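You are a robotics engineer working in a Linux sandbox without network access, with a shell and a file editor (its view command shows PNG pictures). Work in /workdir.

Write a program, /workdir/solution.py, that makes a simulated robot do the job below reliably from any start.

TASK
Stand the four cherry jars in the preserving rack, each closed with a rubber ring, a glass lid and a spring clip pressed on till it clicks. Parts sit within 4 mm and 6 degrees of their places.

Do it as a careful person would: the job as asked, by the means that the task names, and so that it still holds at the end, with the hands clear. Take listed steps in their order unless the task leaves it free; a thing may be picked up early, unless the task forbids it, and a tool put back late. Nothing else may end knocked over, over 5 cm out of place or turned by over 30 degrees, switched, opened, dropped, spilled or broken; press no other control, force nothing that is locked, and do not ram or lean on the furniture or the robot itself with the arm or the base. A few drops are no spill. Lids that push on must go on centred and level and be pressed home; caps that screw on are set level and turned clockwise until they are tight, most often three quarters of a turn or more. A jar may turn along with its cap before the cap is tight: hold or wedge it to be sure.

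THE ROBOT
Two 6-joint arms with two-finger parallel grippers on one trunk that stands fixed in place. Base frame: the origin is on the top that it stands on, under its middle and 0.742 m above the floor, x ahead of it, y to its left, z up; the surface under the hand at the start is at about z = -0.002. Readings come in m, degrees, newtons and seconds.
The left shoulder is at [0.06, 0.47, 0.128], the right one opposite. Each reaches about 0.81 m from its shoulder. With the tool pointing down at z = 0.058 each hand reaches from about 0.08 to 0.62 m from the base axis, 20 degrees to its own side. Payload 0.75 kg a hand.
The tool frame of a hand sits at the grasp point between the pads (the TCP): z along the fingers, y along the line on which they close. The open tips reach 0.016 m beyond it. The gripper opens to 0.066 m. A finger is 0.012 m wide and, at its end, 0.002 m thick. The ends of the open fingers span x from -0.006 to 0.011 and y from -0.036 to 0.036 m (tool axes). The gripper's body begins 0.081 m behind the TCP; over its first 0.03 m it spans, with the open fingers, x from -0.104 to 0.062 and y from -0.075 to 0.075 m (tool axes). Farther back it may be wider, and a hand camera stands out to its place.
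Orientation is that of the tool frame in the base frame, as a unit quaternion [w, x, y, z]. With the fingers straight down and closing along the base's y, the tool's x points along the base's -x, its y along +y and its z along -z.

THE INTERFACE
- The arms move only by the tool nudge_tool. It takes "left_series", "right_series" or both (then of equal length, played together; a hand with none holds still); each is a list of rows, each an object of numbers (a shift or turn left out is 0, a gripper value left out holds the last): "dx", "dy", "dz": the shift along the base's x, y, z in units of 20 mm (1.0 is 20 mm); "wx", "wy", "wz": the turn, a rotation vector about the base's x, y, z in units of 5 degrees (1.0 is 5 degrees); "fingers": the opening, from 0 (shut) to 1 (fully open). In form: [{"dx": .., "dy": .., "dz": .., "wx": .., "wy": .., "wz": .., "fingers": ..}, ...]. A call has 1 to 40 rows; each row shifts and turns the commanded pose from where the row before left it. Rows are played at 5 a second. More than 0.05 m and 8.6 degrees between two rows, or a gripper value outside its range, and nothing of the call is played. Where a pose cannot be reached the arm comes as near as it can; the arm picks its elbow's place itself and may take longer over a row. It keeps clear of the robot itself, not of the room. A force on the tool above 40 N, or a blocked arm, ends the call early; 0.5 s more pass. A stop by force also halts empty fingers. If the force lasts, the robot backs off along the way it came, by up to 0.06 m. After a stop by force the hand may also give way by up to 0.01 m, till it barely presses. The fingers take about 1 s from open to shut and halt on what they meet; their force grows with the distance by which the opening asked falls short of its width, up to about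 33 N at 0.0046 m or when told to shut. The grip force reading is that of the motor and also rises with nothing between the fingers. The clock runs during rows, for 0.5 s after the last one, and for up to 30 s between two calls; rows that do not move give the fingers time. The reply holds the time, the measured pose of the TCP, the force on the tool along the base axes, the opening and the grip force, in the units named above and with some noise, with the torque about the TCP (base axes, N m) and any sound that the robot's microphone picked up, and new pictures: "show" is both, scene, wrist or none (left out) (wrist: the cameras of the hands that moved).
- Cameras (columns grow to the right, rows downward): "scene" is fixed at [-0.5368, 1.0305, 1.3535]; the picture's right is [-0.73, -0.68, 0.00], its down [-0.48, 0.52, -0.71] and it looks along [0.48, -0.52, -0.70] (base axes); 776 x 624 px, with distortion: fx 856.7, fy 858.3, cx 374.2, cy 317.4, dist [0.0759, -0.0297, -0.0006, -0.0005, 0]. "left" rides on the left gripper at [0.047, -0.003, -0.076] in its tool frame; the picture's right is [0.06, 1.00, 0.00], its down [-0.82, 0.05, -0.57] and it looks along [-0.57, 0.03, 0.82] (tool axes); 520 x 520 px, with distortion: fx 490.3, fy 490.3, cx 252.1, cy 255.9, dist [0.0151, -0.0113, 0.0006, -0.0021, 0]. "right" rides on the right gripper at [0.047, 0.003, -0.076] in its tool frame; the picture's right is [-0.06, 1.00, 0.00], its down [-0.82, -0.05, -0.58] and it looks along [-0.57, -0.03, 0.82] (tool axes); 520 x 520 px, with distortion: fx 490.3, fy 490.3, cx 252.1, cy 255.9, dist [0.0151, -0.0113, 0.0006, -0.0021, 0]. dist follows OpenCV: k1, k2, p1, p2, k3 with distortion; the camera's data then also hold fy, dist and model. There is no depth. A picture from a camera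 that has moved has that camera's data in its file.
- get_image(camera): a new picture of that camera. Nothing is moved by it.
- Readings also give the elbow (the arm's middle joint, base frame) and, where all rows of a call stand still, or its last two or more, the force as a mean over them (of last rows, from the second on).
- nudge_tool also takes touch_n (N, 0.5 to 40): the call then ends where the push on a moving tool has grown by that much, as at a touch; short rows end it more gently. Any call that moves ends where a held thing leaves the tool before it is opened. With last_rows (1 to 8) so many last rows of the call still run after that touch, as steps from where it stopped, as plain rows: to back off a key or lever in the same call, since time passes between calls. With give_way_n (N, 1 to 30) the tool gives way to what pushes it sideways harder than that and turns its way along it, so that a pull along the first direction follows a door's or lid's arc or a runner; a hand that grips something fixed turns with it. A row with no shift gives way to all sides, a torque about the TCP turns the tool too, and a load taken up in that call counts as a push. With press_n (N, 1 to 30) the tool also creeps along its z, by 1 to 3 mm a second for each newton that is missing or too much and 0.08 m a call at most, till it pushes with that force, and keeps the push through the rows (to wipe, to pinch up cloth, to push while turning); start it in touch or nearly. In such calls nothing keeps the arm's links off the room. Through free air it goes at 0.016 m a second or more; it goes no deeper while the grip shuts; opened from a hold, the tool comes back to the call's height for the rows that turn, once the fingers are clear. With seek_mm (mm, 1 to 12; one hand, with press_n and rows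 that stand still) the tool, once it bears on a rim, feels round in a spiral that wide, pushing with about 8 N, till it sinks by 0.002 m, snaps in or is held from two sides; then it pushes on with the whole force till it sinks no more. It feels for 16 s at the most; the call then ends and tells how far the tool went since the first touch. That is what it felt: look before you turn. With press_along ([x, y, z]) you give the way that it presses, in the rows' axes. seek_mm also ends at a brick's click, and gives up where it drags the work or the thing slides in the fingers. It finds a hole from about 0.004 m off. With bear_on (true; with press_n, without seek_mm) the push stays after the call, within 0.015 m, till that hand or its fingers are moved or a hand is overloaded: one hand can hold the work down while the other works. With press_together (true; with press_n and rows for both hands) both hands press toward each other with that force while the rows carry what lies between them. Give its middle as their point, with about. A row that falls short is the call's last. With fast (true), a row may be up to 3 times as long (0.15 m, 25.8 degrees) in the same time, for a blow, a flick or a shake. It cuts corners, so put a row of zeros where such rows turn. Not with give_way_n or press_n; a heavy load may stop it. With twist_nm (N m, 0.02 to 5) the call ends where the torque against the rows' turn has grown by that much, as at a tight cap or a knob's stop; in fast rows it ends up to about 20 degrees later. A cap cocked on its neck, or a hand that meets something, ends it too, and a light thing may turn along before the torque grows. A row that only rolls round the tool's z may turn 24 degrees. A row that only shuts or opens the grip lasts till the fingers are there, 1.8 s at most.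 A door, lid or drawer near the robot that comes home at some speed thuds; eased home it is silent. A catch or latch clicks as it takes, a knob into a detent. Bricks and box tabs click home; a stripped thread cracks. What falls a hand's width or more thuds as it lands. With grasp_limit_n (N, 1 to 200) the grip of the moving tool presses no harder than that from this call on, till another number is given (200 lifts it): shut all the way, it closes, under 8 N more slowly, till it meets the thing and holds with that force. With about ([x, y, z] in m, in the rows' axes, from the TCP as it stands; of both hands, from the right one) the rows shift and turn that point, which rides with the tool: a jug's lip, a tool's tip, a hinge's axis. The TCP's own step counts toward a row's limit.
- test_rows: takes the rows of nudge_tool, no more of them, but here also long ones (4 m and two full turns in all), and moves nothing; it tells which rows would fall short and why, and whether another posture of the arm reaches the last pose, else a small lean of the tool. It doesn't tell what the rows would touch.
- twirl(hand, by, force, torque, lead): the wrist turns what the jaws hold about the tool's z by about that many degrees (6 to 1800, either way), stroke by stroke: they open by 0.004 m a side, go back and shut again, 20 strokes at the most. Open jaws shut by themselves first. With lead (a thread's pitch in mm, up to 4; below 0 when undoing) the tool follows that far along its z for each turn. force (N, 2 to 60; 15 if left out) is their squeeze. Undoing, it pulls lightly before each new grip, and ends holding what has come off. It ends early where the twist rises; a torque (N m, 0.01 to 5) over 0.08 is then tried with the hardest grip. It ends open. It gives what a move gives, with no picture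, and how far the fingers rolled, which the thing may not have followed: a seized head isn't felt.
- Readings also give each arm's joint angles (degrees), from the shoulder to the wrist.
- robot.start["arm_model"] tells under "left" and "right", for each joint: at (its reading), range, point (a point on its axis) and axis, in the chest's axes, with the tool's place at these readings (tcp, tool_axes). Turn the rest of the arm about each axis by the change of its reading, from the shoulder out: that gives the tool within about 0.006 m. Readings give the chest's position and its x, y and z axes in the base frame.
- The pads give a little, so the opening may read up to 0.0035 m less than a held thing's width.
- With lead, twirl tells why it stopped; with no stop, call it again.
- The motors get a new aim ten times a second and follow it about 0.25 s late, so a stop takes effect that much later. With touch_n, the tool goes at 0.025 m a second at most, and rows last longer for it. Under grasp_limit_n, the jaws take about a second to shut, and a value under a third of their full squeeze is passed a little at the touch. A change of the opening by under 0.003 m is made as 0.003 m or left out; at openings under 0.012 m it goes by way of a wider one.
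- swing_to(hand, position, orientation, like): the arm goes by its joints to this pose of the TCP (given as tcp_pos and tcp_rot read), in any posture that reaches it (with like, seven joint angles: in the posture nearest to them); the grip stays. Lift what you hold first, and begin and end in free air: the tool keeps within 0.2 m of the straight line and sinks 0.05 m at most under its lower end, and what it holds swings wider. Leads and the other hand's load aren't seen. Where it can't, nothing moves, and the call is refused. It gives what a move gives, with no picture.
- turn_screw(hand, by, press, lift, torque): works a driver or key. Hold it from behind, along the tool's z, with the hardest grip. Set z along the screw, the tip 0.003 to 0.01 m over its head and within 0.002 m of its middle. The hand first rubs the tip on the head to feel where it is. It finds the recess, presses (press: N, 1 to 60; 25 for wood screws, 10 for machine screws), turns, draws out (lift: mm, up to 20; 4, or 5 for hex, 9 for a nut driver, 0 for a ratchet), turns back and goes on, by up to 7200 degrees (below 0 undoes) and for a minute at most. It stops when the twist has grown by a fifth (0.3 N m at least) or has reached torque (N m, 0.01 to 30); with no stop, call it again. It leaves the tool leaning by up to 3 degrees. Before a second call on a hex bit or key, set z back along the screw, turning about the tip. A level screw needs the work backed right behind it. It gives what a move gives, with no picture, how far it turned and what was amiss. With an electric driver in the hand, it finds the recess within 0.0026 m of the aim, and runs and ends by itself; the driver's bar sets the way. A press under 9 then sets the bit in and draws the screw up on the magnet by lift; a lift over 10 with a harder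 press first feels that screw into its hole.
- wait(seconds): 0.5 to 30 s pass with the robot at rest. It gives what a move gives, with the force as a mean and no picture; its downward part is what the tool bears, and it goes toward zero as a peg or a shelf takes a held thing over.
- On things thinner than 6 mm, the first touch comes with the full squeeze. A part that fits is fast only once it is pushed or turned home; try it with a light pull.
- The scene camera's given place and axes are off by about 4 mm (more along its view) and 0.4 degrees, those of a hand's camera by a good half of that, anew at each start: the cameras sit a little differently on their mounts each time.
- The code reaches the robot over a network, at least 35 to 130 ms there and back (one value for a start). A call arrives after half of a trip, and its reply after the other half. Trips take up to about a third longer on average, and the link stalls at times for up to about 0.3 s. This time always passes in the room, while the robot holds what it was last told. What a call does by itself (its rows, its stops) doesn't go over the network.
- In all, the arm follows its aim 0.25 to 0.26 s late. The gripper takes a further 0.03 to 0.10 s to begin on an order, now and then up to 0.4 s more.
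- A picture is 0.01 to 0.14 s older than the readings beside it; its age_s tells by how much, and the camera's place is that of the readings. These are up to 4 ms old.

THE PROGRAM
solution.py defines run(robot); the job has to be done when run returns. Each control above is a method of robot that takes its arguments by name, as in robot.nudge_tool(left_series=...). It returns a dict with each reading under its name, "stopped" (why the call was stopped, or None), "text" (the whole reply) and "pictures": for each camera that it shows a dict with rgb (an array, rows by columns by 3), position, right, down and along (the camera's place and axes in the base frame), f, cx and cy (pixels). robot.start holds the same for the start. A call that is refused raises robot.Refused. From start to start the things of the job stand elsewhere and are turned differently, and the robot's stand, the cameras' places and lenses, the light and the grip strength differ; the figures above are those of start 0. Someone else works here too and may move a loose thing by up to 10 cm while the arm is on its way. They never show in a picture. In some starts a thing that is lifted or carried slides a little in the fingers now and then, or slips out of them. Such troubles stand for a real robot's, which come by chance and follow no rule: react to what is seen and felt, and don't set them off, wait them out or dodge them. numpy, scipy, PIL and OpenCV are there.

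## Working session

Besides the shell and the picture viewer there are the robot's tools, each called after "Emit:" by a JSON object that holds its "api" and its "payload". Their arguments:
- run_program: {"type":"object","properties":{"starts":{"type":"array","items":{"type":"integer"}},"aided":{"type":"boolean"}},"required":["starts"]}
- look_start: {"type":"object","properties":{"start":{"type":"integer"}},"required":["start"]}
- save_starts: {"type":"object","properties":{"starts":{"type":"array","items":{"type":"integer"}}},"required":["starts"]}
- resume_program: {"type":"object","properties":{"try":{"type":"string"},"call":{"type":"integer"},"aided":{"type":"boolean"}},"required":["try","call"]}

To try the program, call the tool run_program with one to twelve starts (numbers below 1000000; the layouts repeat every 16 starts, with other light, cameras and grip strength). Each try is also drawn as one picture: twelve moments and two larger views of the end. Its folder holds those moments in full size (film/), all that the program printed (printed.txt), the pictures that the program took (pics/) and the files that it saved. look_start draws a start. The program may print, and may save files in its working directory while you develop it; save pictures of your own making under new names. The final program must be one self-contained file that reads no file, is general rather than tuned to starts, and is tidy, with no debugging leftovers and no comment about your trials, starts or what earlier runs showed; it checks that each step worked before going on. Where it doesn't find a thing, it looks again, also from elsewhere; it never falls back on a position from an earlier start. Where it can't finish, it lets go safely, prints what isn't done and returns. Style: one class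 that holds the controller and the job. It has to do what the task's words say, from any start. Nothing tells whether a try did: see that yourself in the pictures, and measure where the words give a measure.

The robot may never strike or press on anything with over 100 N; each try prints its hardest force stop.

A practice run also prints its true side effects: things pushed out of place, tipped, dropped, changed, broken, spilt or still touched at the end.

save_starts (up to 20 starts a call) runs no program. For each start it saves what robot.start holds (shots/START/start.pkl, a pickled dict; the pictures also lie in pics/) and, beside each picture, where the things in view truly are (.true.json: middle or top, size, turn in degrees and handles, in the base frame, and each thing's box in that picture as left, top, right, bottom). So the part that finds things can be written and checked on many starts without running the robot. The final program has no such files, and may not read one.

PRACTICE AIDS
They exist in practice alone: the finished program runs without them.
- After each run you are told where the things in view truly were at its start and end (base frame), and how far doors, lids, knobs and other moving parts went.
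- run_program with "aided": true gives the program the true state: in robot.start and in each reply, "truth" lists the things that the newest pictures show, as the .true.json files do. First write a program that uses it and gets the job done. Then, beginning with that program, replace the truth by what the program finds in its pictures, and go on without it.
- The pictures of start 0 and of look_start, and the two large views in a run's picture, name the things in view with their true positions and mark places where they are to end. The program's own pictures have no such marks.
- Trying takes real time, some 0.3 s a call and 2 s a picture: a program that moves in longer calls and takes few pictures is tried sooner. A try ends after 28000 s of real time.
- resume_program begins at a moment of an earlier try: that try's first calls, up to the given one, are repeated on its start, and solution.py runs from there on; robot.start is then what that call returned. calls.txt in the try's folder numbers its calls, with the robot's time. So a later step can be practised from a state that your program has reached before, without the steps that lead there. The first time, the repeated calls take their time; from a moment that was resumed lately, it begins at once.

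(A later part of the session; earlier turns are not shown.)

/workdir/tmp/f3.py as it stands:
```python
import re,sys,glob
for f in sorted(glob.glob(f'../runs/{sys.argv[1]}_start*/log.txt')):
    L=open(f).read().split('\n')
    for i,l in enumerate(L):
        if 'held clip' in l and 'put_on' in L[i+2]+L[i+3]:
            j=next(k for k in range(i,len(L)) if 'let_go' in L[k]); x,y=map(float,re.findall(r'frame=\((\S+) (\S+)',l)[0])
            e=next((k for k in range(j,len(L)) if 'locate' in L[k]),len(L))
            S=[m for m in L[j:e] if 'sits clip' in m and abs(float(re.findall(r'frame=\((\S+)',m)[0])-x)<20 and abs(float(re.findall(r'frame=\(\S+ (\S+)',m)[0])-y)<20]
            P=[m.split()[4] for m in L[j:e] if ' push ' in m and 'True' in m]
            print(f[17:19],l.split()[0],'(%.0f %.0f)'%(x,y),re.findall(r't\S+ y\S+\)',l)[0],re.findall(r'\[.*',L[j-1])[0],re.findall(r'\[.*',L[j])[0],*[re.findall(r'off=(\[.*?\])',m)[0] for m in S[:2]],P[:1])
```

View /workdir/runs/026_start32/film.png

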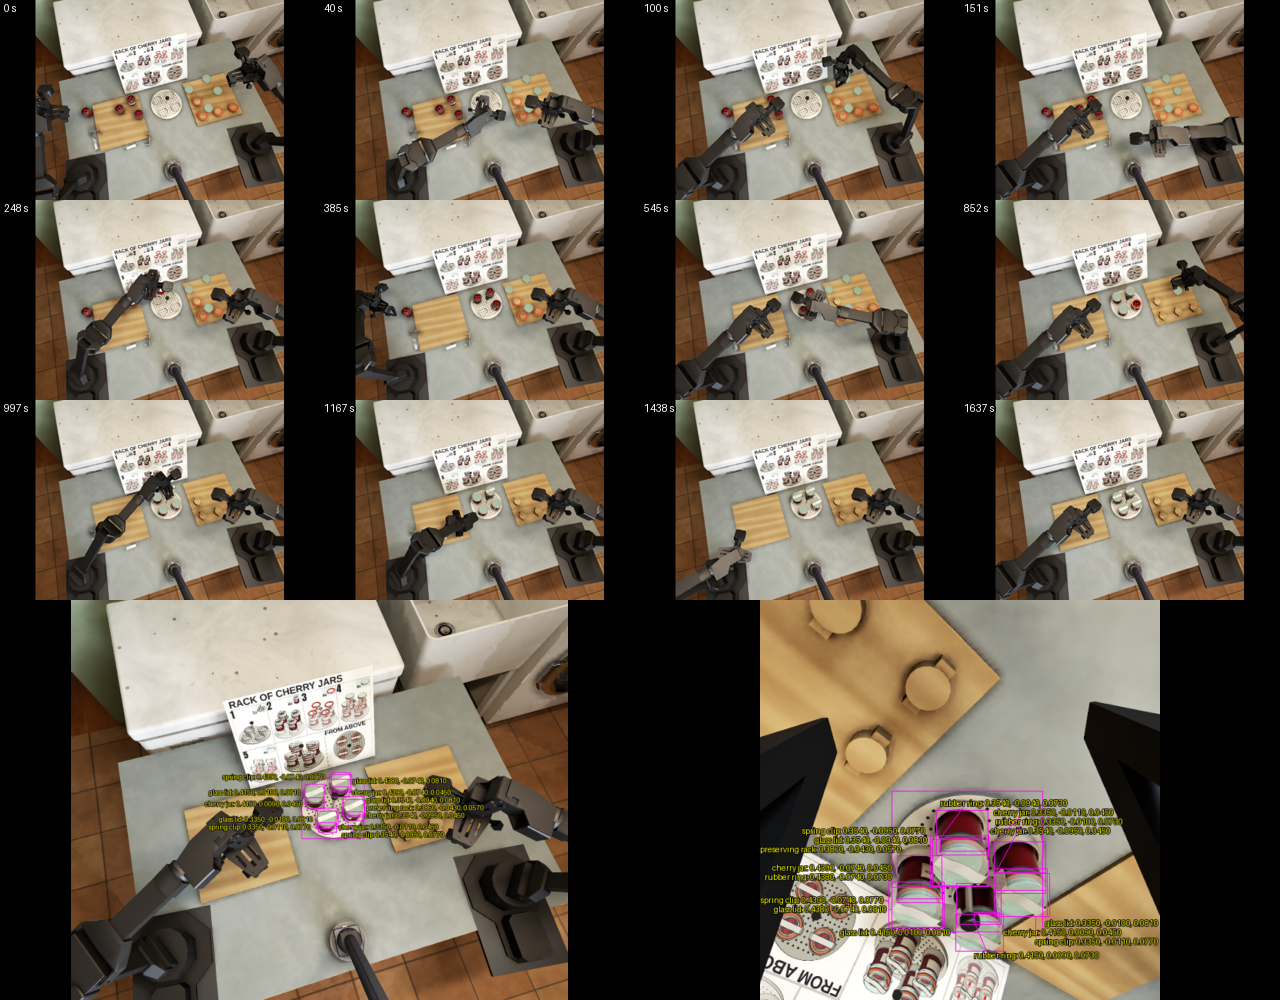

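```bash
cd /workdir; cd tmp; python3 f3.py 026
```

```text
32 994 (442 -69) t0.3 y-76) [-1.0 -0.2 -0.5] F [5.7 -6.8 0.8] [-0.7 0.5 0.2] [0.7 -0.1 1.7] [0.6 -1.5 1.0] ['24']
32 1217 (358 -88) t0.3 y104) [-0.1 0.6 1.3] F [-3.4 4.8 -0.4] [1.8 -0.5 -1.4] [1.4 -0.2 1.8] [1.2 -1.9 1.7] ['20']
32 1389 (419 16) t0.4 y104) [-0.2 0.9 -1.9] F [1.8 -1.8 10.0] [1.6 -0.1 0.1] [2.5 -0.2 1.4] [2.3 -1.6 1.4] ['16']
32 1580 (337 -9) t1.2 y-76) [-0.4 -0.1 1.1] F [0.4 -1.4 1.4] [0.1 0.5 -2.0] [0.6 -0.2 2.6] [0.2 -1.1 2.6] ['24']
35 1141 (433 -89) t0.6 y-90) [-0.6 -0.9 -0.3] F [-3.6 -3.5 -1.5] [-0.1 0 0] [0.3 0 1.3] [0.5 -0.5 1.1] ['12']
35 1288 (349 -88) t1.5 y90) [-0.4 -0.1 -1.3] F [5.1 -7.7 0.6] [-1.0 -0.7 -0.1] [1.4 -0.1 0.5] [1.2 -1.3 0.2] ['16']
35 1510 (434 -4) t1.1 y90) [-0.1 1.0 0.3] F [1.6 -1.2 0.8] [0.3 -0.2 -2.1] [0.3 -0.2 1.3] [0.5 -1.4 1.0] ['16']
35 1666 (346 -0) t1.3 y89) [-0.6 0 1.5] F [1.5 -1.0 1.6] [-0.3 0 -0.7] [1.0 0 0.8] [1.0 -1.3 0.3] ['28']
45 1219 (397 -88) t0.4 y-83) [-0.6 -0.2 -0.2] F [1.2 -0.2 1.5] [-0.1 -0.1 -0.1] [1.2 -0.2 0.1] [1.1 -1.5 1.0] ['16']
45 1370 (309 -100) t0.9 y-83) [0.6 0.5 1.4] F [0.6 -0.4 1.6] [-0.9 0.5 -3.4] [0.6 0.1 0.3] [0.9 -1.6 1.0] ['24']
45 1607 (384 -3) t0.7 y97) [0 0.2 -1.7] F [4.1 -5.5 0.1] [0 0.1 0.1] [0.8 0.1 1.5] [1.4 -0.9 1.6] ['16']
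45 1759 (298 -15) t0.6 y97) [0.1 0.1 -0.1] F [-0.1 -1.6 1.2] [-0.2 0.1 -0.6] [1.9 -1.6 0.3] [0.7 -1.1 0.6] ['28']
```

Emit:
{"api": "run_program", "payload": {"starts": [33,34,36,37,38,39,40,41,42,44,46,47], "aided": true}}

```text
start 33: the program ran to its end; ended at 1715 s after 858 calls; force stops 0; side effects: none; picture: runs/027_start33/film.png
truly, at the start (base frame, m): preserving rack middle [0.385, -0.004, 0.054], turned -93.0 degrees; cherry jar middle [0.468, 0.154, 0.041], turned 54.0 degrees; rubber ring middle [0.223, -0.191, 0.022], turned -89.0 degrees; glass lid middle [0.46, -0.295, 0.011], turned -30.0 degrees; cherry jar middle [0.344, 0.39, 0.041], turned -26.0 degrees; rubber ring middle [0.224, -0.289, 0.022], turned -89.0 degrees; glass lid middle [0.332, -0.252, 0.011], turned 162.0 degrees; cherry jar middle [0.345, 0.258, 0.041], turned 174.0 degrees; rubber ring middle [0.225, -0.387, 0.022], turned -89.0 degrees; glass lid middle [0.413, -0.189, 0.011], turned -89.0 degrees; cherry jar middle [0.384, 0.156, 0.041], turned 86.0 degrees; rubber ring middle [0.318, -0.19, 0.022], turned -89.0 degrees; glass lid middle [0.392, -0.41, 0.011], turned 116.0 degrees; spring clip middle [0.25, 0.354, 0.012], turned -20.0 degrees; spring clip middle [0.08, 0.231, 0.004], turned -143.0 degrees; spring clip middle [0.261, 0.221, 0.012], turned 7.0 degrees
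truly, at the end (base frame, m): preserving rack middle [0.318, 0.034, 0.054], turned -92.0 degrees; cherry jar middle [0.273, -0.006, 0.041], turned -114.0 degrees; rubber ring middle [0.277, 0.079, 0.07], turned -97.0 degrees; glass lid middle [0.359, -0.01, 0.077], turned 26.0 degrees; cherry jar middle [0.277, 0.079, 0.041], turned -31.0 degrees; rubber ring middle [0.359, -0.01, 0.07], turned -139.0 degrees; glass lid middle [0.277, 0.079, 0.077], turned -142.0 degrees; cherry jar middle [0.362, 0.075, 0.041], turned -174.0 degrees; rubber ring middle [0.274, -0.005, 0.07], turned -66.0 degrees; glass lid middle [0.363, 0.075, 0.077], turned -94.0 degrees; cherry jar middle [0.358, -0.01, 0.041], turned -138.0 degrees; rubber ring middle [0.363, 0.074, 0.07], turned 53.0 degrees; glass lid middle [0.274, -0.005, 0.077], turned 38.0 degrees; spring clip middle [0.362, 0.075, 0.073], turned -93.0 degrees; spring clip middle [0.273, -0.006, 0.073], turned -93.0 degrees; spring clip middle [0.358, -0.01, 0.073], turned -92.0 degrees
Jar 1: closed
Jar 2: closed
Jar 3: closed
Jar 4: closed
cpu 210 /workdir/runs/027_start33

start 34: the program ran to its end; ended at 1624 s after 819 calls; force stops 0; side effects: none; picture: runs/027_start34/film.png
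truly, at the start (base frame, m): preserving rack middle [0.294, -0.041, 0.054], turned -87.0 degrees; cherry jar middle [0.438, 0.163, 0.041], turned -160.0 degrees; rubber ring middle [0.288, -0.21, 0.022], turned -84.0 degrees; glass lid middle [0.505, -0.4, 0.011], turned 20.0 degrees; cherry jar middle [0.385, 0.445, 0.037], turned -37.0 degrees; rubber ring middle [0.299, -0.308, 0.022], turned -84.0 degrees; glass lid middle [0.364, -0.289, 0.011], turned 85.0 degrees; cherry jar middle [0.282, 0.262, 0.041], turned 86.0 degrees; rubber ring middle [0.31, -0.405, 0.022], turned -84.0 degrees; glass lid middle [0.485, -0.203, 0.011], turned -141.0 degrees; cherry jar middle [0.332, 0.171, 0.041], turned -84.0 degrees; rubber ring middle [0.383, -0.2, 0.022], turned -84.0 degrees; glass lid middle [0.366, -0.477, 0.003], turned 134.0 degrees; spring clip middle [0.146, 0.305, 0.008], turned -12.0 degrees; spring clip middle [0.184, 0.233, 0.012], turned 148.0 degrees; spring clip middle [0.207, 0.153, 0.012], turned -13.0 degrees
truly, at the end (base frame, m): preserving rack middle [0.294, -0.041, 0.054], turned -87.0 degrees; cherry jar middle [0.252, -0.084, 0.041], turned -38.0 degrees; rubber ring middle [0.336, 0.003, 0.07], turned -65.0 degrees; glass lid middle [0.34, -0.083, 0.077], turned 157.0 degrees; cherry jar middle [0.249, -0.001, 0.041], turned -141.0 degrees; rubber ring middle [0.339, -0.082, 0.07], turned -128.0 degrees; glass lid middle [0.248, -0.001, 0.077], turned -154.0 degrees; cherry jar middle [0.336, 0.003, 0.041], turned 87.0 degrees; rubber ring middle [0.252, -0.084, 0.07], turned 130.0 degrees; glass lid middle [0.334, 0.003, 0.077], turned 108.0 degrees; cherry jar middle [0.339, -0.082, 0.041], turned 68.0 degrees; rubber ring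 middle [0.249, -0.001, 0.07], turned 47.0 degrees; glass lid middle [0.251, -0.084, 0.077], turned -89.0 degrees; spring clip middle [0.249, -0.001, 0.073], turned -89.0 degrees; spring clip middle [0.252, -0.084, 0.073], turned 92.0 degrees; spring clip middle [0.339, -0.082, 0.073], turned 92.0 degrees
395 s: a jar is not where it was seen
Jar 1: closed
Jar 2: closed
Jar 3: closed
Jar 4: closed
cpu 210 /workdir/runs/027_start34

start 36: the program ran to its end; ended at 1682 s after 842 calls; force stops 0; side effects: none; picture: runs/027_start36/film.png
truly, at the start (base frame, m): preserving rack middle [0.368, 0.031, 0.053], turned -4.0 degrees; cherry jar middle [0.494, 0.226, 0.04], turned -95.0 degrees; rubber ring middle [0.246, -0.138, 0.021], turned -94.0 degrees; glass lid middle [0.383, -0.368, 0.01], turned -10.0 degrees; cherry jar middle [0.404, 0.498, 0.037], turned 63.0 degrees; rubber ring middle [0.239, -0.236, 0.021], turned -94.0 degrees; glass lid middle [0.295, -0.196, 0.01], turned -13.0 degrees; cherry jar middle [0.436, 0.363, 0.04], turned 172.0 degrees; rubber ring middle [0.232, -0.333, 0.021], turned -94.0 degrees; glass lid middle [0.426, -0.144, 0.01], turned 12.0 degrees; cherry jar middle [0.4, 0.235, 0.04], turned -95.0 degrees; rubber ring middle [0.341, -0.145, 0.021], turned -94.0 degrees; glass lid middle [0.302, -0.286, 0.01], turned -151.0 degrees; spring clip middle [0.257, 0.392, 0.008], turned -30.0 degrees; spring clip middle [0.278, 0.333, 0.011], turned 24.0 degrees; spring clip middle [0.244, 0.263, 0.008], turned -157.0 degrees
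truly, at the end (base frame, m): preserving rack middle [0.368, 0.031, 0.053], turned -4.0 degrees; cherry jar middle [0.323, -0.011, 0.04], turned -129.0 degrees; rubber ring middle [0.328, 0.076, 0.069], turned -96.0 degrees; glass lid middle [0.324, -0.01, 0.076], turned -29.0 degrees; cherry jar middle [0.328, 0.076, 0.04], turned -74.0 degrees; rubber ring middle [0.409, -0.016, 0.069], turned -177.0 degrees; glass lid middle [0.328, 0.076, 0.076], turned -62.0 degrees; cherry jar middle [0.415, 0.07, 0.04], turned 153.0 degrees; rubber ring middle [0.324, -0.011, 0.069], turned 97.0 degrees; glass lid middle [0.415, 0.07, 0.076], turned 39.0 degrees; cherry jar middle [0.409, -0.016, 0.04], turned 21.0 degrees; rubber ring middle [0.415, 0.07, 0.069], turned -120.0 degrees; glass lid middle [0.41, -0.016, 0.076], turned -140.0 degrees; spring clip middle [0.415, 0.07, 0.073], turned -94.0 degrees; spring clip middle [0.323, -0.011, 0.073], turned -94.0 degrees; spring clip middle [0.409, -0.016, 0.073], turned 87.0 degrees
Jar 1: closed
Jar 2: closed
Jar 3: closed
Jar 4: closed
cpu 195 /workdir/runs/027_start36

start 37: the program ran to its end; ended at 1686 s after 802 calls; force stops 0; side effects: none; picture: runs/027_start37/film.png
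truly, at the start (base frame, m): preserving rack middle [0.333, -0.02, 0.05], turned -93.0 degrees; cherry jar middle [0.436, 0.161, 0.038], turned -127.0 degrees; rubber ring middle [0.238, -0.197, 0.018], turned -93.0 degrees; glass lid middle [0.442, -0.44, 0.007], turned -172.0 degrees; cherry jar middle [0.501, 0.253, 0.038], turned 13.0 degrees; rubber ring middle [0.233, -0.294, 0.018], turned -93.0 degrees; glass lid middle [0.422, -0.305, 0.007], turned -93.0 degrees; cherry jar middle [0.378, 0.358, 0.038], turned -162.0 degrees; rubber ring middle [0.227, -0.392, 0.018], turned -93.0 degrees; glass lid middle [0.412, -0.172, 0.007], turned -99.0 degrees; cherry jar middle [0.354, 0.161, 0.038], turned -93.0 degrees; rubber ring middle [0.333, -0.202, 0.018], turned -93.0 degrees; glass lid middle [0.295, -0.293, 0.007], turned 132.0 degrees; spring clip middle [0.237, 0.43, 0.007], turned 178.0 degrees; spring clip middle [0.092, 0.162, 0.0], turned -22.0 degrees; spring clip middle [0.255, 0.135, 0.008], turned -89.0 degrees
truly, at the end (base frame, m): preserving rack middle [0.333, -0.02, 0.05], turned -93.0 degrees; cherry jar middle [0.286, -0.06, 0.038], turned 8.0 degrees; rubber ring middle [0.292, 0.027, 0.066], turned 9.0 degrees; glass lid middle [0.287, -0.06, 0.074], turned 111.0 degrees; cherry jar middle [0.38, 0.021, 0.038], turned -170.0 degrees; rubber ring middle [0.372, -0.065, 0.066], turned -166.0 degrees; glass lid middle [0.372, -0.065, 0.074], turned 159.0 degrees; cherry jar middle [0.291, 0.027, 0.038], turned 120.0 degrees; rubber ring middle [0.287, -0.06, 0.066], turned 166.0 degrees; glass lid middle [0.38, 0.02, 0.074], turned -72.0 degrees; cherry jar middle [0.372, -0.065, 0.038], turned 25.0 degrees; rubber ring middle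 [0.38, 0.021, 0.066], turned -37.0 degrees; glass lid middle [0.293, 0.027, 0.074], turned 51.0 degrees; spring clip middle [0.291, 0.027, 0.07], turned 87.0 degrees; spring clip middle [0.286, -0.06, 0.07], turned -93.0 degrees; spring clip middle [0.372, -0.065, 0.07], turned -93.0 degrees
Jar 1: closed
Jar 2: closed
Jar 3: closed
Jar 4: closed
cpu 216 /workdir/runs/027_start37

start 38: the program ran to its end; ended at 1182 s after 562 calls; force stops 1, the hardest at 43 N; side effects: none; picture: runs/027_start38/film.png
truly, at the start (base frame, m): preserving rack middle [0.307, 0.072, 0.052], turned 85.0 degrees; cherry jar middle [0.424, 0.251, 0.04], turned -91.0 degrees; rubber ring middle [0.229, -0.11, 0.02], turned -91.0 degrees; glass lid middle [0.431, -0.321, 0.009], turned -31.0 degrees; cherry jar middle [0.385, 0.356, 0.04], turned 105.0 degrees; rubber ring middle [0.227, -0.208, 0.02], turned -91.0 degrees; glass lid middle [0.317, -0.185, 0.009], turned -162.0 degrees; cherry jar middle [0.443, 0.468, 0.04], turned 86.0 degrees; rubber ring middle [0.225, -0.306, 0.02], turned -91.0 degrees; glass lid middle [0.408, -0.086, 0.009], turned -80.0 degrees; cherry jar middle [0.329, 0.253, 0.04], turned -91.0 degrees; rubber ring middle [0.323, -0.111, 0.02], turned -91.0 degrees; glass lid middle [0.175, -0.383, 0.001], turned 98.0 degrees; spring clip middle [0.114, 0.223, 0.002], turned 93.0 degrees; spring clip middle [0.18, 0.333, 0.008], turned -152.0 degrees; preserving fittings board middle [0.322, -0.209, 0.009], turned -91.0 degrees
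truly, at the end (base frame, m): preserving rack middle [0.307, 0.068, 0.052], turned 84.0 degrees; cherry jar middle [0.258, 0.032, 0.04], turned -112.0 degrees; rubber ring middle [0.269, 0.116, 0.068], turned -77.0 degrees; glass lid middle [0.435, -0.315, 0.009], turned -31.0 degrees; cherry jar middle [0.354, 0.107, 0.04], turned 99.0 degrees; rubber ring middle [0.242, -0.212, 0.019], turned -101.0 degrees; glass lid middle [0.322, -0.179, 0.009], turned -162.0 degrees; cherry jar middle [0.269, 0.117, 0.04], turned -10.0 degrees; rubber ring middle [0.229, -0.296, 0.021], turned -89.0 degrees; glass lid middle [0.413, -0.08, 0.009], turned -80.0 degrees; cherry jar middle [0.333, 0.026, 0.04], turned -98.0 degrees; rubber ring middle [0.354, 0.107, 0.068], turned -102.0 degrees; glass lid middle [0.175, -0.383, 0.001], turned 98.0 degrees; spring clip middle [0.242, 0.434, 0.01], turned -55.0 degrees; spring clip middle [0.114, 0.223, 0.002], turned 93.0 degrees; spring clip middle [0.18, 0.333, 0.008], turned -152.0 degrees
651 s: stopped in row 2 (left hand): the held thing left the tool; the commanded pose is now the measured one
859 s: the ring is squeezed
885 s: the ring is squeezed
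910 s: the ring is squeezed
938 s: the fingers do not get round the ring
994 s: the ring has slipped out
997 s: a pose was out of reach
999 s: stopped in row 3 (right hand): the force on the tool passed its limit at 43 N (the readings are from after the stop); the commanded pose is now the measured one
1151 s: a part does not sit in its place
1172 s: a jar is not where it was seen
Jar 1: NOT DONE, it lacks lid, clip, the click
Jar 2: NOT DONE, it lacks jar, ring, lid, clip, the click
Jar 3: NOT DONE, it lacks lid, clip, the click
Jar 4: NOT DONE, it lacks ring, lid, clip, the click
cpu 157 /workdir/runs/027_start38

start 39: the program ran to its end; ended at 1501 s after 780 calls; force stops 0; side effects: none; picture: runs/027_start39/film.png
truly, at the start (base frame, m): preserving rack middle [0.357, -0.008, 0.049], turned -83.0 degrees; cherry jar middle [0.428, 0.193, 0.036], turned 15.0 degrees; rubber ring middle [0.254, -0.185, 0.017], turned -92.0 degrees; glass lid middle [0.462, -0.367, 0.006], turned -4.0 degrees; cherry jar middle [0.352, 0.416, 0.036], turned -162.0 degrees; rubber ring middle [0.25, -0.283, 0.017], turned -92.0 degrees; glass lid middle [0.353, -0.424, 0.006], turned 35.0 degrees; cherry jar middle [0.442, 0.402, 0.036], turned 171.0 degrees; rubber ring middle [0.246, -0.381, 0.017], turned -92.0 degrees; glass lid middle [0.454, -0.17, 0.006], turned 24.0 degrees; cherry jar middle [0.315, 0.193, 0.036], turned 93.0 degrees; rubber ring middle [0.349, -0.189, 0.017], turned -92.0 degrees; glass lid middle [0.298, -0.325, 0.006], turned 153.0 degrees; spring clip middle [0.12, 0.314, -0.001], turned -48.0 degrees; spring clip middle [0.098, 0.19, -0.001], turned 96.0 degrees; spring clip middle [0.243, 0.168, 0.014], turned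 -86.0 degrees
truly, at the end (base frame, m): preserving rack middle [0.357, -0.007, 0.049], turned -83.0 degrees; cherry jar middle [0.32, -0.054, 0.036], turned 159.0 degrees; rubber ring middle [0.31, 0.029, 0.065], turned -154.0 degrees; glass lid middle [0.406, -0.043, 0.072], turned 49.0 degrees; cherry jar middle [0.311, 0.03, 0.036], turned 130.0 degrees; rubber ring middle [0.407, -0.043, 0.065], turned 39.0 degrees; glass lid middle [0.319, -0.054, 0.072], turned 28.0 degrees; cherry jar middle [0.394, 0.042, 0.036], turned -3.0 degrees; rubber ring middle [0.32, -0.054, 0.065], turned -57.0 degrees; glass lid middle [0.395, 0.043, 0.072], turned 77.0 degrees; cherry jar middle [0.406, -0.044, 0.036], turned -139.0 degrees; rubber ring middle [0.394, 0.043, 0.065], turned 120.0 degrees; glass lid middle [0.311, 0.029, 0.072], turned -154.0 degrees; spring clip middle [0.311, 0.03, 0.068], turned 101.0 degrees; spring clip middle [0.32, -0.054, 0.068], turned -83.0 degrees; spring clip middle [0.406, -0.044, 0.068], turned 97.0 degrees
Jar 1: closed
Jar 2: closed
Jar 3: closed
Jar 4: closed
cpu 168 /workdir/runs/027_start39

start 40: the program ran to its end; ended at 1700 s after 827 calls; force stops 0; side effects: none; picture: runs/027_start40/film.png
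truly, at the start (base frame, m): preserving rack middle [0.296, 0.042, 0.05], turned -103.0 degrees; cherry jar middle [0.441, 0.249, 0.038], turned -90.0 degrees; rubber ring middle [0.214, -0.142, 0.018], turned -88.0 degrees; glass lid middle [0.467, -0.305, 0.005], turned -111.0 degrees; cherry jar middle [0.45, 0.358, 0.038], turned -163.0 degrees; rubber ring middle [0.216, -0.24, 0.018], turned -89.0 degrees; glass lid middle [0.364, -0.23, 0.007], turned -43.0 degrees; cherry jar middle [0.418, 0.457, 0.038], turned 15.0 degrees; rubber ring middle [0.217, -0.338, 0.018], turned -89.0 degrees; glass lid middle [0.404, -0.138, 0.007], turned -89.0 degrees; cherry jar middle [0.324, 0.284, 0.038], turned 52.0 degrees; rubber ring middle [0.309, -0.14, 0.018], turned -89.0 degrees; glass lid middle [0.274, -0.331, 0.007], turned -25.0 degrees; spring clip middle [0.225, 0.489, 0.008], turned -60.0 degrees; spring clip middle [0.153, 0.26, 0.0], turned 110.0 degrees; spring clip middle [0.314, 0.457, 0.008], turned -177.0 degrees
truly, at the end (base frame, m): preserving rack middle [0.296, 0.042, 0.05], turned -103.0 degrees; cherry jar middle [0.244, 0.012, 0.038], turned 61.0 degrees; rubber ring middle [0.263, 0.092, 0.066], turned -58.0 degrees; glass lid middle [0.244, 0.012, 0.074], turned -81.0 degrees; cherry jar middle [0.348, 0.073, 0.038], turned -28.0 degrees; rubber ring middle [0.327, -0.009, 0.066], turned -149.0 degrees; glass lid middle [0.264, 0.092, 0.074], turned 18.0 degrees; cherry jar middle [0.264, 0.092, 0.038], turned -31.0 degrees; rubber ring middle [0.244, 0.012, 0.066], turned -76.0 degrees; glass lid middle [0.348, 0.072, 0.074], turned -103.0 degrees; cherry jar middle [0.327, -0.009, 0.038], turned -51.0 degrees; rubber ring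 middle [0.348, 0.073, 0.066], turned 147.0 degrees; glass lid middle [0.327, -0.009, 0.074], turned 95.0 degrees; spring clip middle [0.264, 0.092, 0.07], turned 76.0 degrees; spring clip middle [0.327, -0.009, 0.07], turned -103.0 degrees; spring clip middle [0.244, 0.012, 0.07], turned 77.0 degrees
Jar 1: closed
Jar 2: closed
Jar 3: closed
Jar 4: closed
cpu 215 /workdir/runs/027_start40

start 41: the program ran to its end; ended at 1645 s after 823 calls; force stops 0; side effects: none; picture: runs/027_start41/film.png
truly, at the start (base frame, m): preserving rack middle [0.335, 0.08, 0.047], turned -91.0 degrees; cherry jar middle [0.445, 0.229, 0.035], turned 9.0 degrees; rubber ring middle [0.247, -0.1, 0.015], turned -91.0 degrees; glass lid middle [0.441, -0.376, -0.004], turned -50.0 degrees; cherry jar middle [0.421, 0.362, 0.035], turned 3.0 degrees; rubber ring middle [0.246, -0.198, 0.015], turned -91.0 degrees; glass lid middle [0.353, -0.211, 0.004], turned -110.0 degrees; cherry jar middle [0.406, 0.564, 0.017], turned -13.0 degrees; rubber ring middle [0.244, -0.296, 0.015], turned -91.0 degrees; glass lid middle [0.404, -0.109, 0.004], turned -43.0 degrees; cherry jar middle [0.329, 0.26, 0.035], turned -97.0 degrees; rubber ring middle [0.342, -0.102, 0.015], turned -91.0 degrees; glass lid middle [0.328, -0.362, 0.001], turned -177.0 degrees; spring clip middle [0.232, 0.468, 0.005], turned 146.0 degrees; spring clip middle [0.232, 0.349, 0.005], turned 74.0 degrees; spring clip middle [0.147, 0.247, -0.003], turned -134.0 degrees
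truly, at the end (base frame, m): preserving rack middle [0.335, 0.08, 0.047], turned -91.0 degrees; cherry jar middle [0.292, 0.038, 0.035], turned 38.0 degrees; rubber ring middle [0.293, 0.126, 0.063], turned -129.0 degrees; glass lid middle [0.292, 0.037, 0.071], turned -141.0 degrees; cherry jar middle [0.378, 0.123, 0.035], turned 2.0 degrees; rubber ring middle [0.378, 0.036, 0.063], turned 168.0 degrees; glass lid middle [0.293, 0.126, 0.071], turned -156.0 degrees; cherry jar middle [0.292, 0.126, 0.035], turned 160.0 degrees; rubber ring middle [0.292, 0.038, 0.063], turned 119.0 degrees; glass lid middle [0.378, 0.123, 0.071], turned -148.0 degrees; cherry jar middle [0.378, 0.036, 0.035], turned 37.0 degrees; rubber ring middle [0.378, 0.123, 0.063], turned 40.0 degrees; glass lid middle [0.378, 0.036, 0.071], turned -13.0 degrees; spring clip middle [0.292, 0.126, 0.067], turned -90.0 degrees; spring clip middle [0.292, 0.038, 0.067], turned -89.0 degrees; spring clip middle [0.378, 0.036, 0.067], turned 91.0 degrees
Jar 1: closed
Jar 2: closed
Jar 3: closed
Jar 4: closed
cpu 210 /workdir/runs/027_start41

start 42: the program ran to its end; ended at 1750 s after 865 calls; force stops 0; side effects: none; picture: runs/027_start42/film.png
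truly, at the start (base frame, m): preserving rack middle [0.401, -0.006, 0.055], turned 174.0 degrees; cherry jar middle [0.466, 0.179, 0.043], turned -91.0 degrees; rubber ring middle [0.22, -0.172, 0.023], turned -93.0 degrees; glass lid middle [0.449, -0.336, 0.012], turned 68.0 degrees; cherry jar middle [0.572, 0.289, 0.026], turned 71.0 degrees; rubber ring middle [0.214, -0.27, 0.023], turned -93.0 degrees; glass lid middle [0.347, -0.286, 0.012], turned -22.0 degrees; cherry jar middle [0.433, 0.417, 0.043], turned -79.0 degrees; rubber ring middle [0.208, -0.368, 0.023], turned -93.0 degrees; glass lid middle [0.409, -0.183, 0.012], turned -93.0 degrees; cherry jar middle [0.371, 0.212, 0.043], turned 112.0 degrees; rubber ring middle [0.315, -0.178, 0.023], turned -93.0 degrees; glass lid middle [0.317, -0.398, 0.012], turned 0.0 degrees; spring clip middle [0.225, 0.411, 0.011], turned -31.0 degrees; spring clip middle [0.121, 0.159, 0.005], turned 121.0 degrees; spring clip middle [0.272, 0.267, 0.013], turned 154.0 degrees
truly, at the end (base frame, m): preserving rack middle [0.401, -0.006, 0.055], turned 174.0 degrees; cherry jar middle [0.439, -0.054, 0.043], turned -52.0 degrees; rubber ring middle [0.364, 0.041, 0.071], turned 31.0 degrees; glass lid middle [0.439, -0.054, 0.079], turned 121.0 degrees; cherry jar middle [0.45, 0.031, 0.043], turned -72.0 degrees; rubber ring middle [0.44, -0.054, 0.071], turned -177.0 degrees; glass lid middle [0.364, 0.04, 0.079], turned -28.0 degrees; cherry jar middle [0.364, 0.041, 0.043], turned 111.0 degrees; rubber ring middle [0.353, -0.044, 0.071], turned 126.0 degrees; glass lid middle [0.451, 0.031, 0.079], turned -99.0 degrees; cherry jar middle [0.353, -0.045, 0.043], turned -104.0 degrees; rubber ring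 middle [0.45, 0.031, 0.071], turned 87.0 degrees; glass lid middle [0.352, -0.045, 0.079], turned -171.0 degrees; spring clip middle [0.364, 0.041, 0.075], turned -98.0 degrees; spring clip middle [0.353, -0.045, 0.075], turned -96.0 degrees; spring clip middle [0.439, -0.054, 0.075], turned -97.0 degrees
Jar 1: closed
Jar 2: closed
Jar 3: closed
Jar 4: closed
cpu 226 /workdir/runs/027_start42

start 44: the program ran to its end; ended at 1765 s after 880 calls; force stops 0; side effects: none; picture: runs/027_start44/film.png
truly, at the start (base frame, m): preserving rack middle [0.333, 0.041, 0.049], turned -92.0 degrees; cherry jar middle [0.44, 0.206, 0.036], turned 26.0 degrees; glass lid middle [0.47, -0.428, 0.002], turned -118.0 degrees; cherry jar middle [0.376, 0.294, 0.036], turned -82.0 degrees; rubber ring middle [0.247, -0.25, 0.017], turned -92.0 degrees; glass lid middle [0.353, -0.212, 0.006], turned 105.0 degrees; cherry jar middle [0.573, 0.429, 0.018], turned -95.0 degrees; rubber ring middle [0.244, -0.348, 0.017], turned -92.0 degrees; glass lid middle [0.44, -0.157, 0.006], turned -92.0 degrees; cherry jar middle [0.355, 0.21, 0.036], turned -92.0 degrees; rubber ring middle [0.345, -0.154, 0.017], turned -92.0 degrees; glass lid middle [0.431, -0.322, 0.006], turned 175.0 degrees; spring clip middle [0.213, 0.43, 0.003], turned -106.0 degrees; spring clip middle [0.257, 0.182, 0.007], turned 179.0 degrees; spring clip middle [0.191, 0.338, 0.004], turned 158.0 degrees; spring clip middle [0.291, 0.317, 0.007], turned 74.0 degrees
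truly, at the end (base frame, m): preserving rack middle [0.333, 0.041, 0.049], turned -92.0 degrees; cherry jar middle [0.289, -0.001, 0.036], turned -95.0 degrees; rubber ring middle [0.292, 0.086, 0.065], turned 139.0 degrees; glass lid middle [0.29, -0.002, 0.072], turned 31.0 degrees; cherry jar middle [0.378, 0.083, 0.036], turned 126.0 degrees; rubber ring middle [0.374, -0.005, 0.065], turned -171.0 degrees; glass lid middle [0.292, 0.086, 0.072], turned -153.0 degrees; cherry jar middle [0.292, 0.086, 0.036], turned -95.0 degrees; rubber ring middle [0.29, -0.001, 0.065], turned 101.0 degrees; glass lid middle [0.378, 0.084, 0.072], turned -79.0 degrees; cherry jar middle [0.374, -0.004, 0.036], turned -153.0 degrees; rubber ring middle [0.378, 0.083, 0.065], turned 68.0 degrees; glass lid middle [0.374, -0.004, 0.072], turned -97.0 degrees; spring clip middle [0.292, 0.086, 0.068], turned -92.0 degrees; spring clip middle [0.374, -0.004, 0.068], turned -92.0 degrees; spring clip middle [0.378, 0.083, 0.068], turned 89.0 degrees
Jar 1: closed
Jar 2: closed
Jar 3: closed
Jar 4: closed
cpu 249 /workdir/runs/027_start44

start 46: the program ran to its end; ended at 2194 s after 1084 calls; force stops 0; side effects: none; picture: runs/027_start46/film.png
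truly, at the start (base frame, m): preserving rack middle [0.366, 0.088, 0.05], turned -91.0 degrees; cherry jar middle [0.438, 0.269, 0.037], turned -87.0 degrees; rubber ring middle [0.254, -0.099, 0.018], turned -90.0 degrees; glass lid middle [0.45, -0.355, 0.004], turned 91.0 degrees; cherry jar middle [0.306, 0.572, 0.02], turned -6.0 degrees; rubber ring middle [0.254, -0.197, 0.018], turned -90.0 degrees; glass lid middle [0.432, -0.234, 0.007], turned 127.0 degrees; cherry jar middle [0.438, 0.533, 0.033], turned -53.0 degrees; rubber ring middle [0.254, -0.295, 0.018], turned -90.0 degrees; glass lid middle [0.435, -0.091, 0.007], turned 158.0 degrees; cherry jar middle [0.318, 0.291, 0.037], turned 78.0 degrees; rubber ring middle [0.349, -0.098, 0.018], turned -90.0 degrees; glass lid middle [0.316, -0.253, 0.007], turned 162.0 degrees; spring clip middle [0.205, 0.492, 0.008], turned -68.0 degrees; spring clip middle [0.243, 0.358, 0.014], turned -87.0 degrees; spring clip middle [0.179, 0.321, 0.004], turned -140.0 degrees
truly, at the end (base frame, m): preserving rack middle [0.366, 0.088, 0.05], turned -91.0 degrees; cherry jar middle [0.322, 0.044, 0.037], turned -107.0 degrees; rubber ring middle [0.408, 0.044, 0.066], turned 178.0 degrees; glass lid middle [0.323, 0.044, 0.073], turned -134.0 degrees; cherry jar middle [0.324, 0.132, 0.037], turned -139.0 degrees; rubber ring middle [0.323, 0.133, 0.066], turned -13.0 degrees; glass lid middle [0.323, 0.132, 0.073], turned 97.0 degrees; cherry jar middle [0.411, 0.13, 0.037], turned 66.0 degrees; rubber ring middle [0.322, 0.043, 0.066], turned -133.0 degrees; glass lid middle [0.411, 0.13, 0.073], turned 82.0 degrees; cherry jar middle [0.408, 0.044, 0.037], turned 33.0 degrees; rubber ring middle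 [0.41, 0.131, 0.066], turned -49.0 degrees; glass lid middle [0.408, 0.044, 0.073], turned 177.0 degrees; spring clip middle [0.322, 0.044, 0.069], turned 90.0 degrees; spring clip middle [0.408, 0.044, 0.069], turned 89.0 degrees; spring clip middle [0.411, 0.13, 0.069], turned 89.0 degrees
219 s: a jar is not where it was seen
1835 s: a clip is not where it was seen
Jar 1: closed
Jar 2: closed
Jar 3: closed
Jar 4: closed
cpu 301 /workdir/runs/027_start46

start 47: the program ran to its end; ended at 2112 s after 1038 calls; force stops 0; side effects: none; picture: runs/027_start47/film.png
truly, at the start (base frame, m): preserving rack middle [0.327, 0.052, 0.05], turned -91.0 degrees; cherry jar middle [0.433, 0.235, 0.038], turned 81.0 degrees; rubber ring middle [0.213, -0.118, 0.018], turned -90.0 degrees; glass lid middle [0.426, -0.299, 0.007], turned -63.0 degrees; cherry jar middle [0.363, 0.417, 0.038], turned 101.0 degrees; rubber ring middle [0.213, -0.216, 0.018], turned -90.0 degrees; glass lid middle [0.343, -0.326, 0.007], turned -84.0 degrees; cherry jar middle [0.469, 0.388, 0.038], turned -46.0 degrees; rubber ring middle [0.214, -0.314, 0.018], turned -90.0 degrees; glass lid middle [0.403, -0.117, 0.007], turned -90.0 degrees; cherry jar middle [0.332, 0.21, 0.038], turned 176.0 degrees; rubber ring middle [0.308, -0.118, 0.018], turned -90.0 degrees; glass lid middle [0.284, -0.19, 0.007], turned -115.0 degrees; spring clip middle [0.211, 0.509, 0.0], turned 7.0 degrees; spring clip middle [0.149, 0.186, 0.0], turned 89.0 degrees; spring clip middle [0.243, 0.194, 0.004], turned -24.0 degrees
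truly, at the end (base frame, m): preserving rack middle [0.327, 0.052, 0.05], turned -91.0 degrees; cherry jar middle [0.284, 0.008, 0.038], turned 161.0 degrees; rubber ring middle [0.369, 0.01, 0.066], turned 107.0 degrees; glass lid middle [0.37, 0.01, 0.074], turned -19.0 degrees; cherry jar middle [0.283, 0.094, 0.038], turned -32.0 degrees; rubber ring middle [0.283, 0.095, 0.066], turned -31.0 degrees; glass lid middle [0.284, 0.008, 0.074], turned 9.0 degrees; cherry jar middle [0.369, 0.095, 0.038], turned -118.0 degrees; rubber ring middle [0.284, 0.008, 0.066], turned -51.0 degrees; glass lid middle [0.369, 0.095, 0.074], turned -75.0 degrees; cherry jar middle [0.37, 0.01, 0.038], turned -49.0 degrees; rubber ring middle [0.369, 0.095, 0.066], turned 16.0 degrees; glass lid middle [0.284, 0.094, 0.074], turned -25.0 degrees; spring clip middle [0.284, 0.008, 0.07], turned -90.0 degrees; spring clip middle [0.369, 0.095, 0.07], turned -91.0 degrees; spring clip middle [0.37, 0.01, 0.07], turned -89.0 degrees
335 s: a jar is not where it was seen
1699 s: a clip is not where it was seen
2003 s: a part does not sit in its place
Jar 1: closed
Jar 2: closed
Jar 3: closed
Jar 4: closed
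cpu 307 /workdir/runs/027_start47
```

```bash
cd /workdir; cp -r src src_027; W=165 ./lg 027_start38 630 1010 "pre \|sits ring" | awk '!/creep take/ || NR%1==0' | awk '{ if ($4=="creep" && last=="creep") {buf=$0; print buf; buf=""} else if ($4=="creep") {buf=$0} else {print}; last=$4 }' | sed 's/TRUE/T/'; grep "rack share" runs/027_start33/log.txt | awk -F'[][]' '{split($2,a," "); if (a[1]^2+a[2]^2>25) print}'
```

```text
 631 c297 v96 locate ring sc0.65 (181.1 -16.6 -3.1 t0.3 y0) T d[-0.9 -0.6 0.9] t0 y-107
 631 c297 v96 plan ring left 4 cost=[0 0 0] goals=1 (268.0 118.7 68.6 t0.0 y84) 
 648 c304 v97 creep take 2 [0 -0.6 0.6] F [-0.3 1.4 1.2]
 650 c305 v97 fingers take 5.7 16.4 [0.1 -0.6 0.3]
 651 c306 v97 TEXT left follow line (162.2 -1.1 16.8 t180.0 y-124) ['stopped in row 2 (left hand): the held thing left the tool
 651 c306 v97 TROUBLE stopped in row 2 (left hand): the held thing left the tool
 775 c363 v123 locate ring sc0.65 (181.3 -17.6 -3.3 t0.4 y0) T d[-0.7 -0.6 0.7] t0 y-113
 775 c363 v123 plan ring left 4 cost=[0.4 0.7 0] goals=1 (267.9 118.4 68.6 t0.0 y84) 
 793 c371 v124 creep take 2 [-0.3 -0.2 -0.1] F [-0.5 3.9 0.6]
 795 c372 v124 fingers take 5.8 16.2 [0.9 -0.3 0.2]
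 804 c379 v126 held ring s0.49 step=[0.2 -0.1 -0.7 0.3 0.3 0] before=0.47 step0=[0.1 -0.1 -0.2] (269.3 120.0 95.6 t0.7 y92) T d[-0.7 -1.0 0.6] t1 y-76
 808 c383 v126 creep put_on 2 [0.2 -0.6 -0.3] F [3.0 -3.8 0]
 810 c384 v126 fingers let_go 19.7 0.2 [0.1 0.1 0]
 846 c399 v132 locate ring sc0.55 (225.0 -208.3 20.7 t0.9 y-0) T d[-2.0 -0.3 0.7] t0 y-91
 846 c399 v132 plan ring right 0 cost=[4.9 6.0 0] goals=1 (346.3 22.7 68.6 t0.0 y84) 
 858 c407 v133 creep take 1 [1.3 0.3 -2.2] F [-0.5 0 19.6]
 859 c408 v133 TROUBLE the ring is squeezed 
 862 c410 v133 fingers let_go 66.0 0.1 [0.1 0.3 0.2]
 872 c415 v135 locate ring sc0.54 (222.9 -305.8 20.5 t1.0 y-0) T d[-2.1 -0.8 0.5] t0 y-91
 872 c415 v135 plan ring right 0 cost=[5.0 6.6 0] goals=1 (346.3 22.7 68.6 t0.0 y84) 
 884 c423 v136 creep take 1 [-1.9 -1.0 -2.0] F [-6.0 -9.1 32.7]
 885 c424 v136 TROUBLE the ring is squeezed 
 888 c426 v136 fingers let_go 65.5 0.1 [0.9 3.2 0.5]
 897 c431 v138 locate ring sc0.49 (226.5 -203.6 20.7 t0.8 y16) T d[-1.5 -0.6 0.7] t0 y-88
 897 c431 v138 plan ring right 0 cost=[6.1 6.3 0] goals=1 (346.3 22.7 68.6 t0.0 y84) 
 909 c439 v139 creep take 1 [0.2 1.5 -2.0] F [-1.0 -3.1 17.6]
 910 c440 v139 TROUBLE the ring is squeezed 
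 912 c442 v139 fingers let_go 65.4 0.0 [0.3 1.5 0.3]
 923 c447 v141 locate ring sc0.53 (225.7 -295.0 21.7 t6.2 y0) T d[-2.3 -1.0 0.7] t7 y-90
 923 c447 v141 plan ring right 3 cost=[7.1 1.3 0] goals=1 (346.3 22.7 68.6 t0.0 y84) 
 938 c456 v142 creep take 1 [2.6 1.1 3.2] F [-3.0 -4.9 38.3]
 938 c456 v142 TROUBLE the fingers do not get round the ring 
 952 c464 v144 locate ring sc0.55 (228.7 -196.5 21.7 t7.4 y-0) T d[-1.3 -0.5 0.7] t8 y-84
 952 c464 v144 plan ring right 0 cost=[12.7 7.4 0] goals=9 (346.3 22.7 68.6 t0.0 y84) 
 977 c475 v145 creep take 4 [1.0 1.0 0.9] F [2.7 3.8 9.7]
 994 c484 v147 held ring s0.11 step=[-1.6 -0.1 13.7 0 23.9 0] before=0.05 step0=[0.1 -0.1 0] (352.9 29.9 77.8 t25.7 y-67) T d[-1.1 -81.1 9.8] t0 y-101
 994 c484 v147 TROUBLE the ring has slipped out 
 997 c487 v147 TEXT right follow line (362.8 37.9 92.7 t175.4 y114) ['right hand out of reach, approached as far as the arm can: row 1 (row 1: the arm is stretched; 
 997 c487 v147 TROUBLE a pose was out of reach 
 999 c488 v147 TEXT right follow line (345.1 27.3 81.6 t173.9 y114) ['stopped in row 3 (right hand): the force on the tool passed its limit at 43 N (the readings are
 999 c488 v147 TROUBLE stopped in row 3 (right hand): the force on the tool passed its limit at 43 N (the readings are from after the stop)
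```

```bash
cd /workdir/tmp && cat f1.py; python3 f1.py 027_start38 401 407; python3 f1.py 027_start38 417 423;  python3 f1.py 027_start38 450 456; python3 f1.py 027_start38 482 490
```

```text
from lib import *
run,a,b=sys.argv[1],int(sys.argv[2]),int(sys.argv[3])
arms,_=pickle.load(open(f'../runs/{run}/cal.pkl','rb'))
for p in pickle.load(open(f'../runs/{run}/plays.pkl','rb')):
    if a<=p.call<=b:
        A=arms[p.hand]; print(p.call,p.tag[:12],'err',difference(true_tool(A,p.wanted),true_tool(A,p.joints))[:3].round(1),'cmd',difference(tool_pose(A,p.joints),tool_pose(A,p.command))[:3].round(1),'F',p.force,'dq',(p.command-p.joints).round(1),'q',p.joints.round())
402 follow/line/ err [3.7 9.1 0.7] cmd [-2.3 -6.3  9.2] F [0.2, 1.0, 1.4] dq [ 0.1 -3.2  2.  -0.8 -0.6  1.3] q [ 59.   5. 124.  -2.  50.  42.]
403 follow/line/ err [ 4.3  7.5 -1.6] cmd [-3.1 -6.7 12. ] F [0.8, 1.3, 1.5] dq [ 0.3 -3.7  2.1 -1.  -0.2  1.5] q [ 59.   5. 124.  -2.  49.  43.]
404 follow/line/ err [ 2.8  4.3 -2.6] cmd [-3.8 -7.3 13.3] F [0.7, 0.8, 0.1] dq [ 0.2 -4.2  2.3 -0.7 -0.2  1. ] q [ 59.   5. 124.  -3.  50.  44.]
405 follow/line/ err [ 0.5  1.3 -5.8] cmd [-2.3 -4.7 17.2] F [-0.4, 2.1, -1.2] dq [ 0.2 -4.7  2.  -0.6 -0.3  1.2] q [ 59.   5. 125.  -3.  49.  43.]
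406 follow/line/ err [ 0.3 -0.1 -5.6] cmd [-2.8 -5.7 18.4] F [1.7, 2.2, -1.4] dq [ 0.2 -4.9  2.  -0.5  0.2  0.9] q [ 59.   4. 126.  -3.  49.  44.]
407 follow/line/ err [ 1.3  0.3 -2.2] cmd [-4.  -7.6  5.5] F [-0.5, 0.0, 19.6] dq [ 0.3 -2.8  2.5 -0.9 -1.   1.6] q [ 58.   6. 126.  -3.  47.  43.]
418 follow/line/ err [ 4.9  7.1 -2.7] cmd [-2.8 -6.5  6.6] F [0.0, 1.0, 2.4] dq [-0.4 -3.1  1.6 -0.3  0.1  0.3] q [ 47.  -8. 140.  -3.  47.  31.]
419 follow/line/ err [ 3.4  3.4 -5.6] cmd [-3.5 -6.3 11.1] F [1.1, 0.4, 0.4] dq [-0.2 -4.1  1.5 -0.3  1.   0.6] q [ 46.  -8. 140.  -3.  46.  31.]
420 follow/line/ err [ 0.2  0.5 -7.6] cmd [-3.4 -5.1 13.2] F [1.2, 0.9, -2.3] dq [ 0.  -4.7  1.5 -0.4  1.   0.6] q [ 46.  -8. 141.  -3.  47.  31.]
421 follow/line/ err [-0.2  0.2 -7.6] cmd [-4.1 -5.6 14.2] F [2.4, 1.5, -1.5] dq [ 0.  -5.1  1.6 -0.4  1.1  0.4] q [ 46.  -8. 141.  -3.  47.  31.]
422 follow/line/ err [-2.4 -2.9 -6.8] cmd [-2.  -3.9 14.5] F [2.0, 1.8, -0.8] dq [-0.1 -4.8  1.2 -0.4  1.   0.8] q [ 46.  -9. 142.  -3.  47.  31.]
423 follow/line/ err [-1.9 -1.  -2. ] cmd [-4.  -6.   3.4] F [-6.0, -9.1, 32.7] dq [-0.1 -2.6  1.9 -0.4 -0.5  1.6] q [ 46.  -7. 142.  -3.  44.  30.]
451 follow/line/ err [ 4.8  8.  -4.6] cmd [-3.1 -6.1 12.4] F [-0.3, 0.9, 0.7] dq [ 0.3 -3.6  1.4 -1.1  0.7  1.5] q [ 46.   1. 127.   2.  58.  68.]
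452 follow/line/ err [ 2.1  3.4 -6.7] cmd [-3.5 -6.3 15.1] F [1.3, 2.3, -1.7] dq [ 0.4 -4.1  1.3 -1.2  1.1  1.7] q [ 46.   1. 127.   2.  58.  68.]
453 follow/line/ err [-0.2 -0.7 -7.4] cmd [-2.8 -4.4 16.7] F [2.0, 1.3, -1.4] dq [ 0.5 -4.5  1.3 -1.1  0.9  1.4] q [ 46.   1. 128.   1.  59.  69.]
454 follow/line/ err [-0.4 -0.9 -6. ] cmd [-2.3 -3.6 16.9] F [1.0, 1.1, -1.2] dq [ 0.6 -4.6  1.3 -1.1  0.5  1.6] q [ 46.   1. 128.   1.  59.  69.]
455 follow/line/ err [ 0.  -0.4 -4.2] cmd [-2.6 -3.7 16.9] F [2.9, 2.1, -0.3] dq [ 0.6 -4.5  1.2 -1.1  0.8  1.7] q [ 46.   0. 128.   1.  59.  69.]
456 follow/line/ err [2.6 1.1 3.2] cmd [-7.2 -6.2  1.2] F [-3.0, -4.9, 38.3] dq [ 0.7 -2.1  2.3 -0.8 -0.8  1.5] q [ 46.   2. 129.   1.  57.  69.]
482 follow/trave err [ 6.3  8.3 -1.2] cmd [-4.  -7.3 10.9] F [-4.1, -7.2, 5.6] dq [ 0.4 -3.5  4.7 -1.3 -1.   0.9] q [ 60.  54.  30.  -1.  94. 128.]
485 follow/line/ err [ 4.4  7.6 -0.9] cmd [-2.3 -6.7 10.9] F [-4.8, -6.9, 5.0] dq [ 0.3 -4.9  7.4 -1.3 -2.9  1. ] q [ 60.  58.  22.   0.  97. 127.]
489 follow/line/ err [ 4.   4.  16.5] cmd [ -3.1  -5.  -11. ] F [3.6, 8.4, 6.2] dq [ 0.   0.9  0.5 -0.1  1.   0.1] q [ 59.  59.  25.   3. 102. 127.]
```

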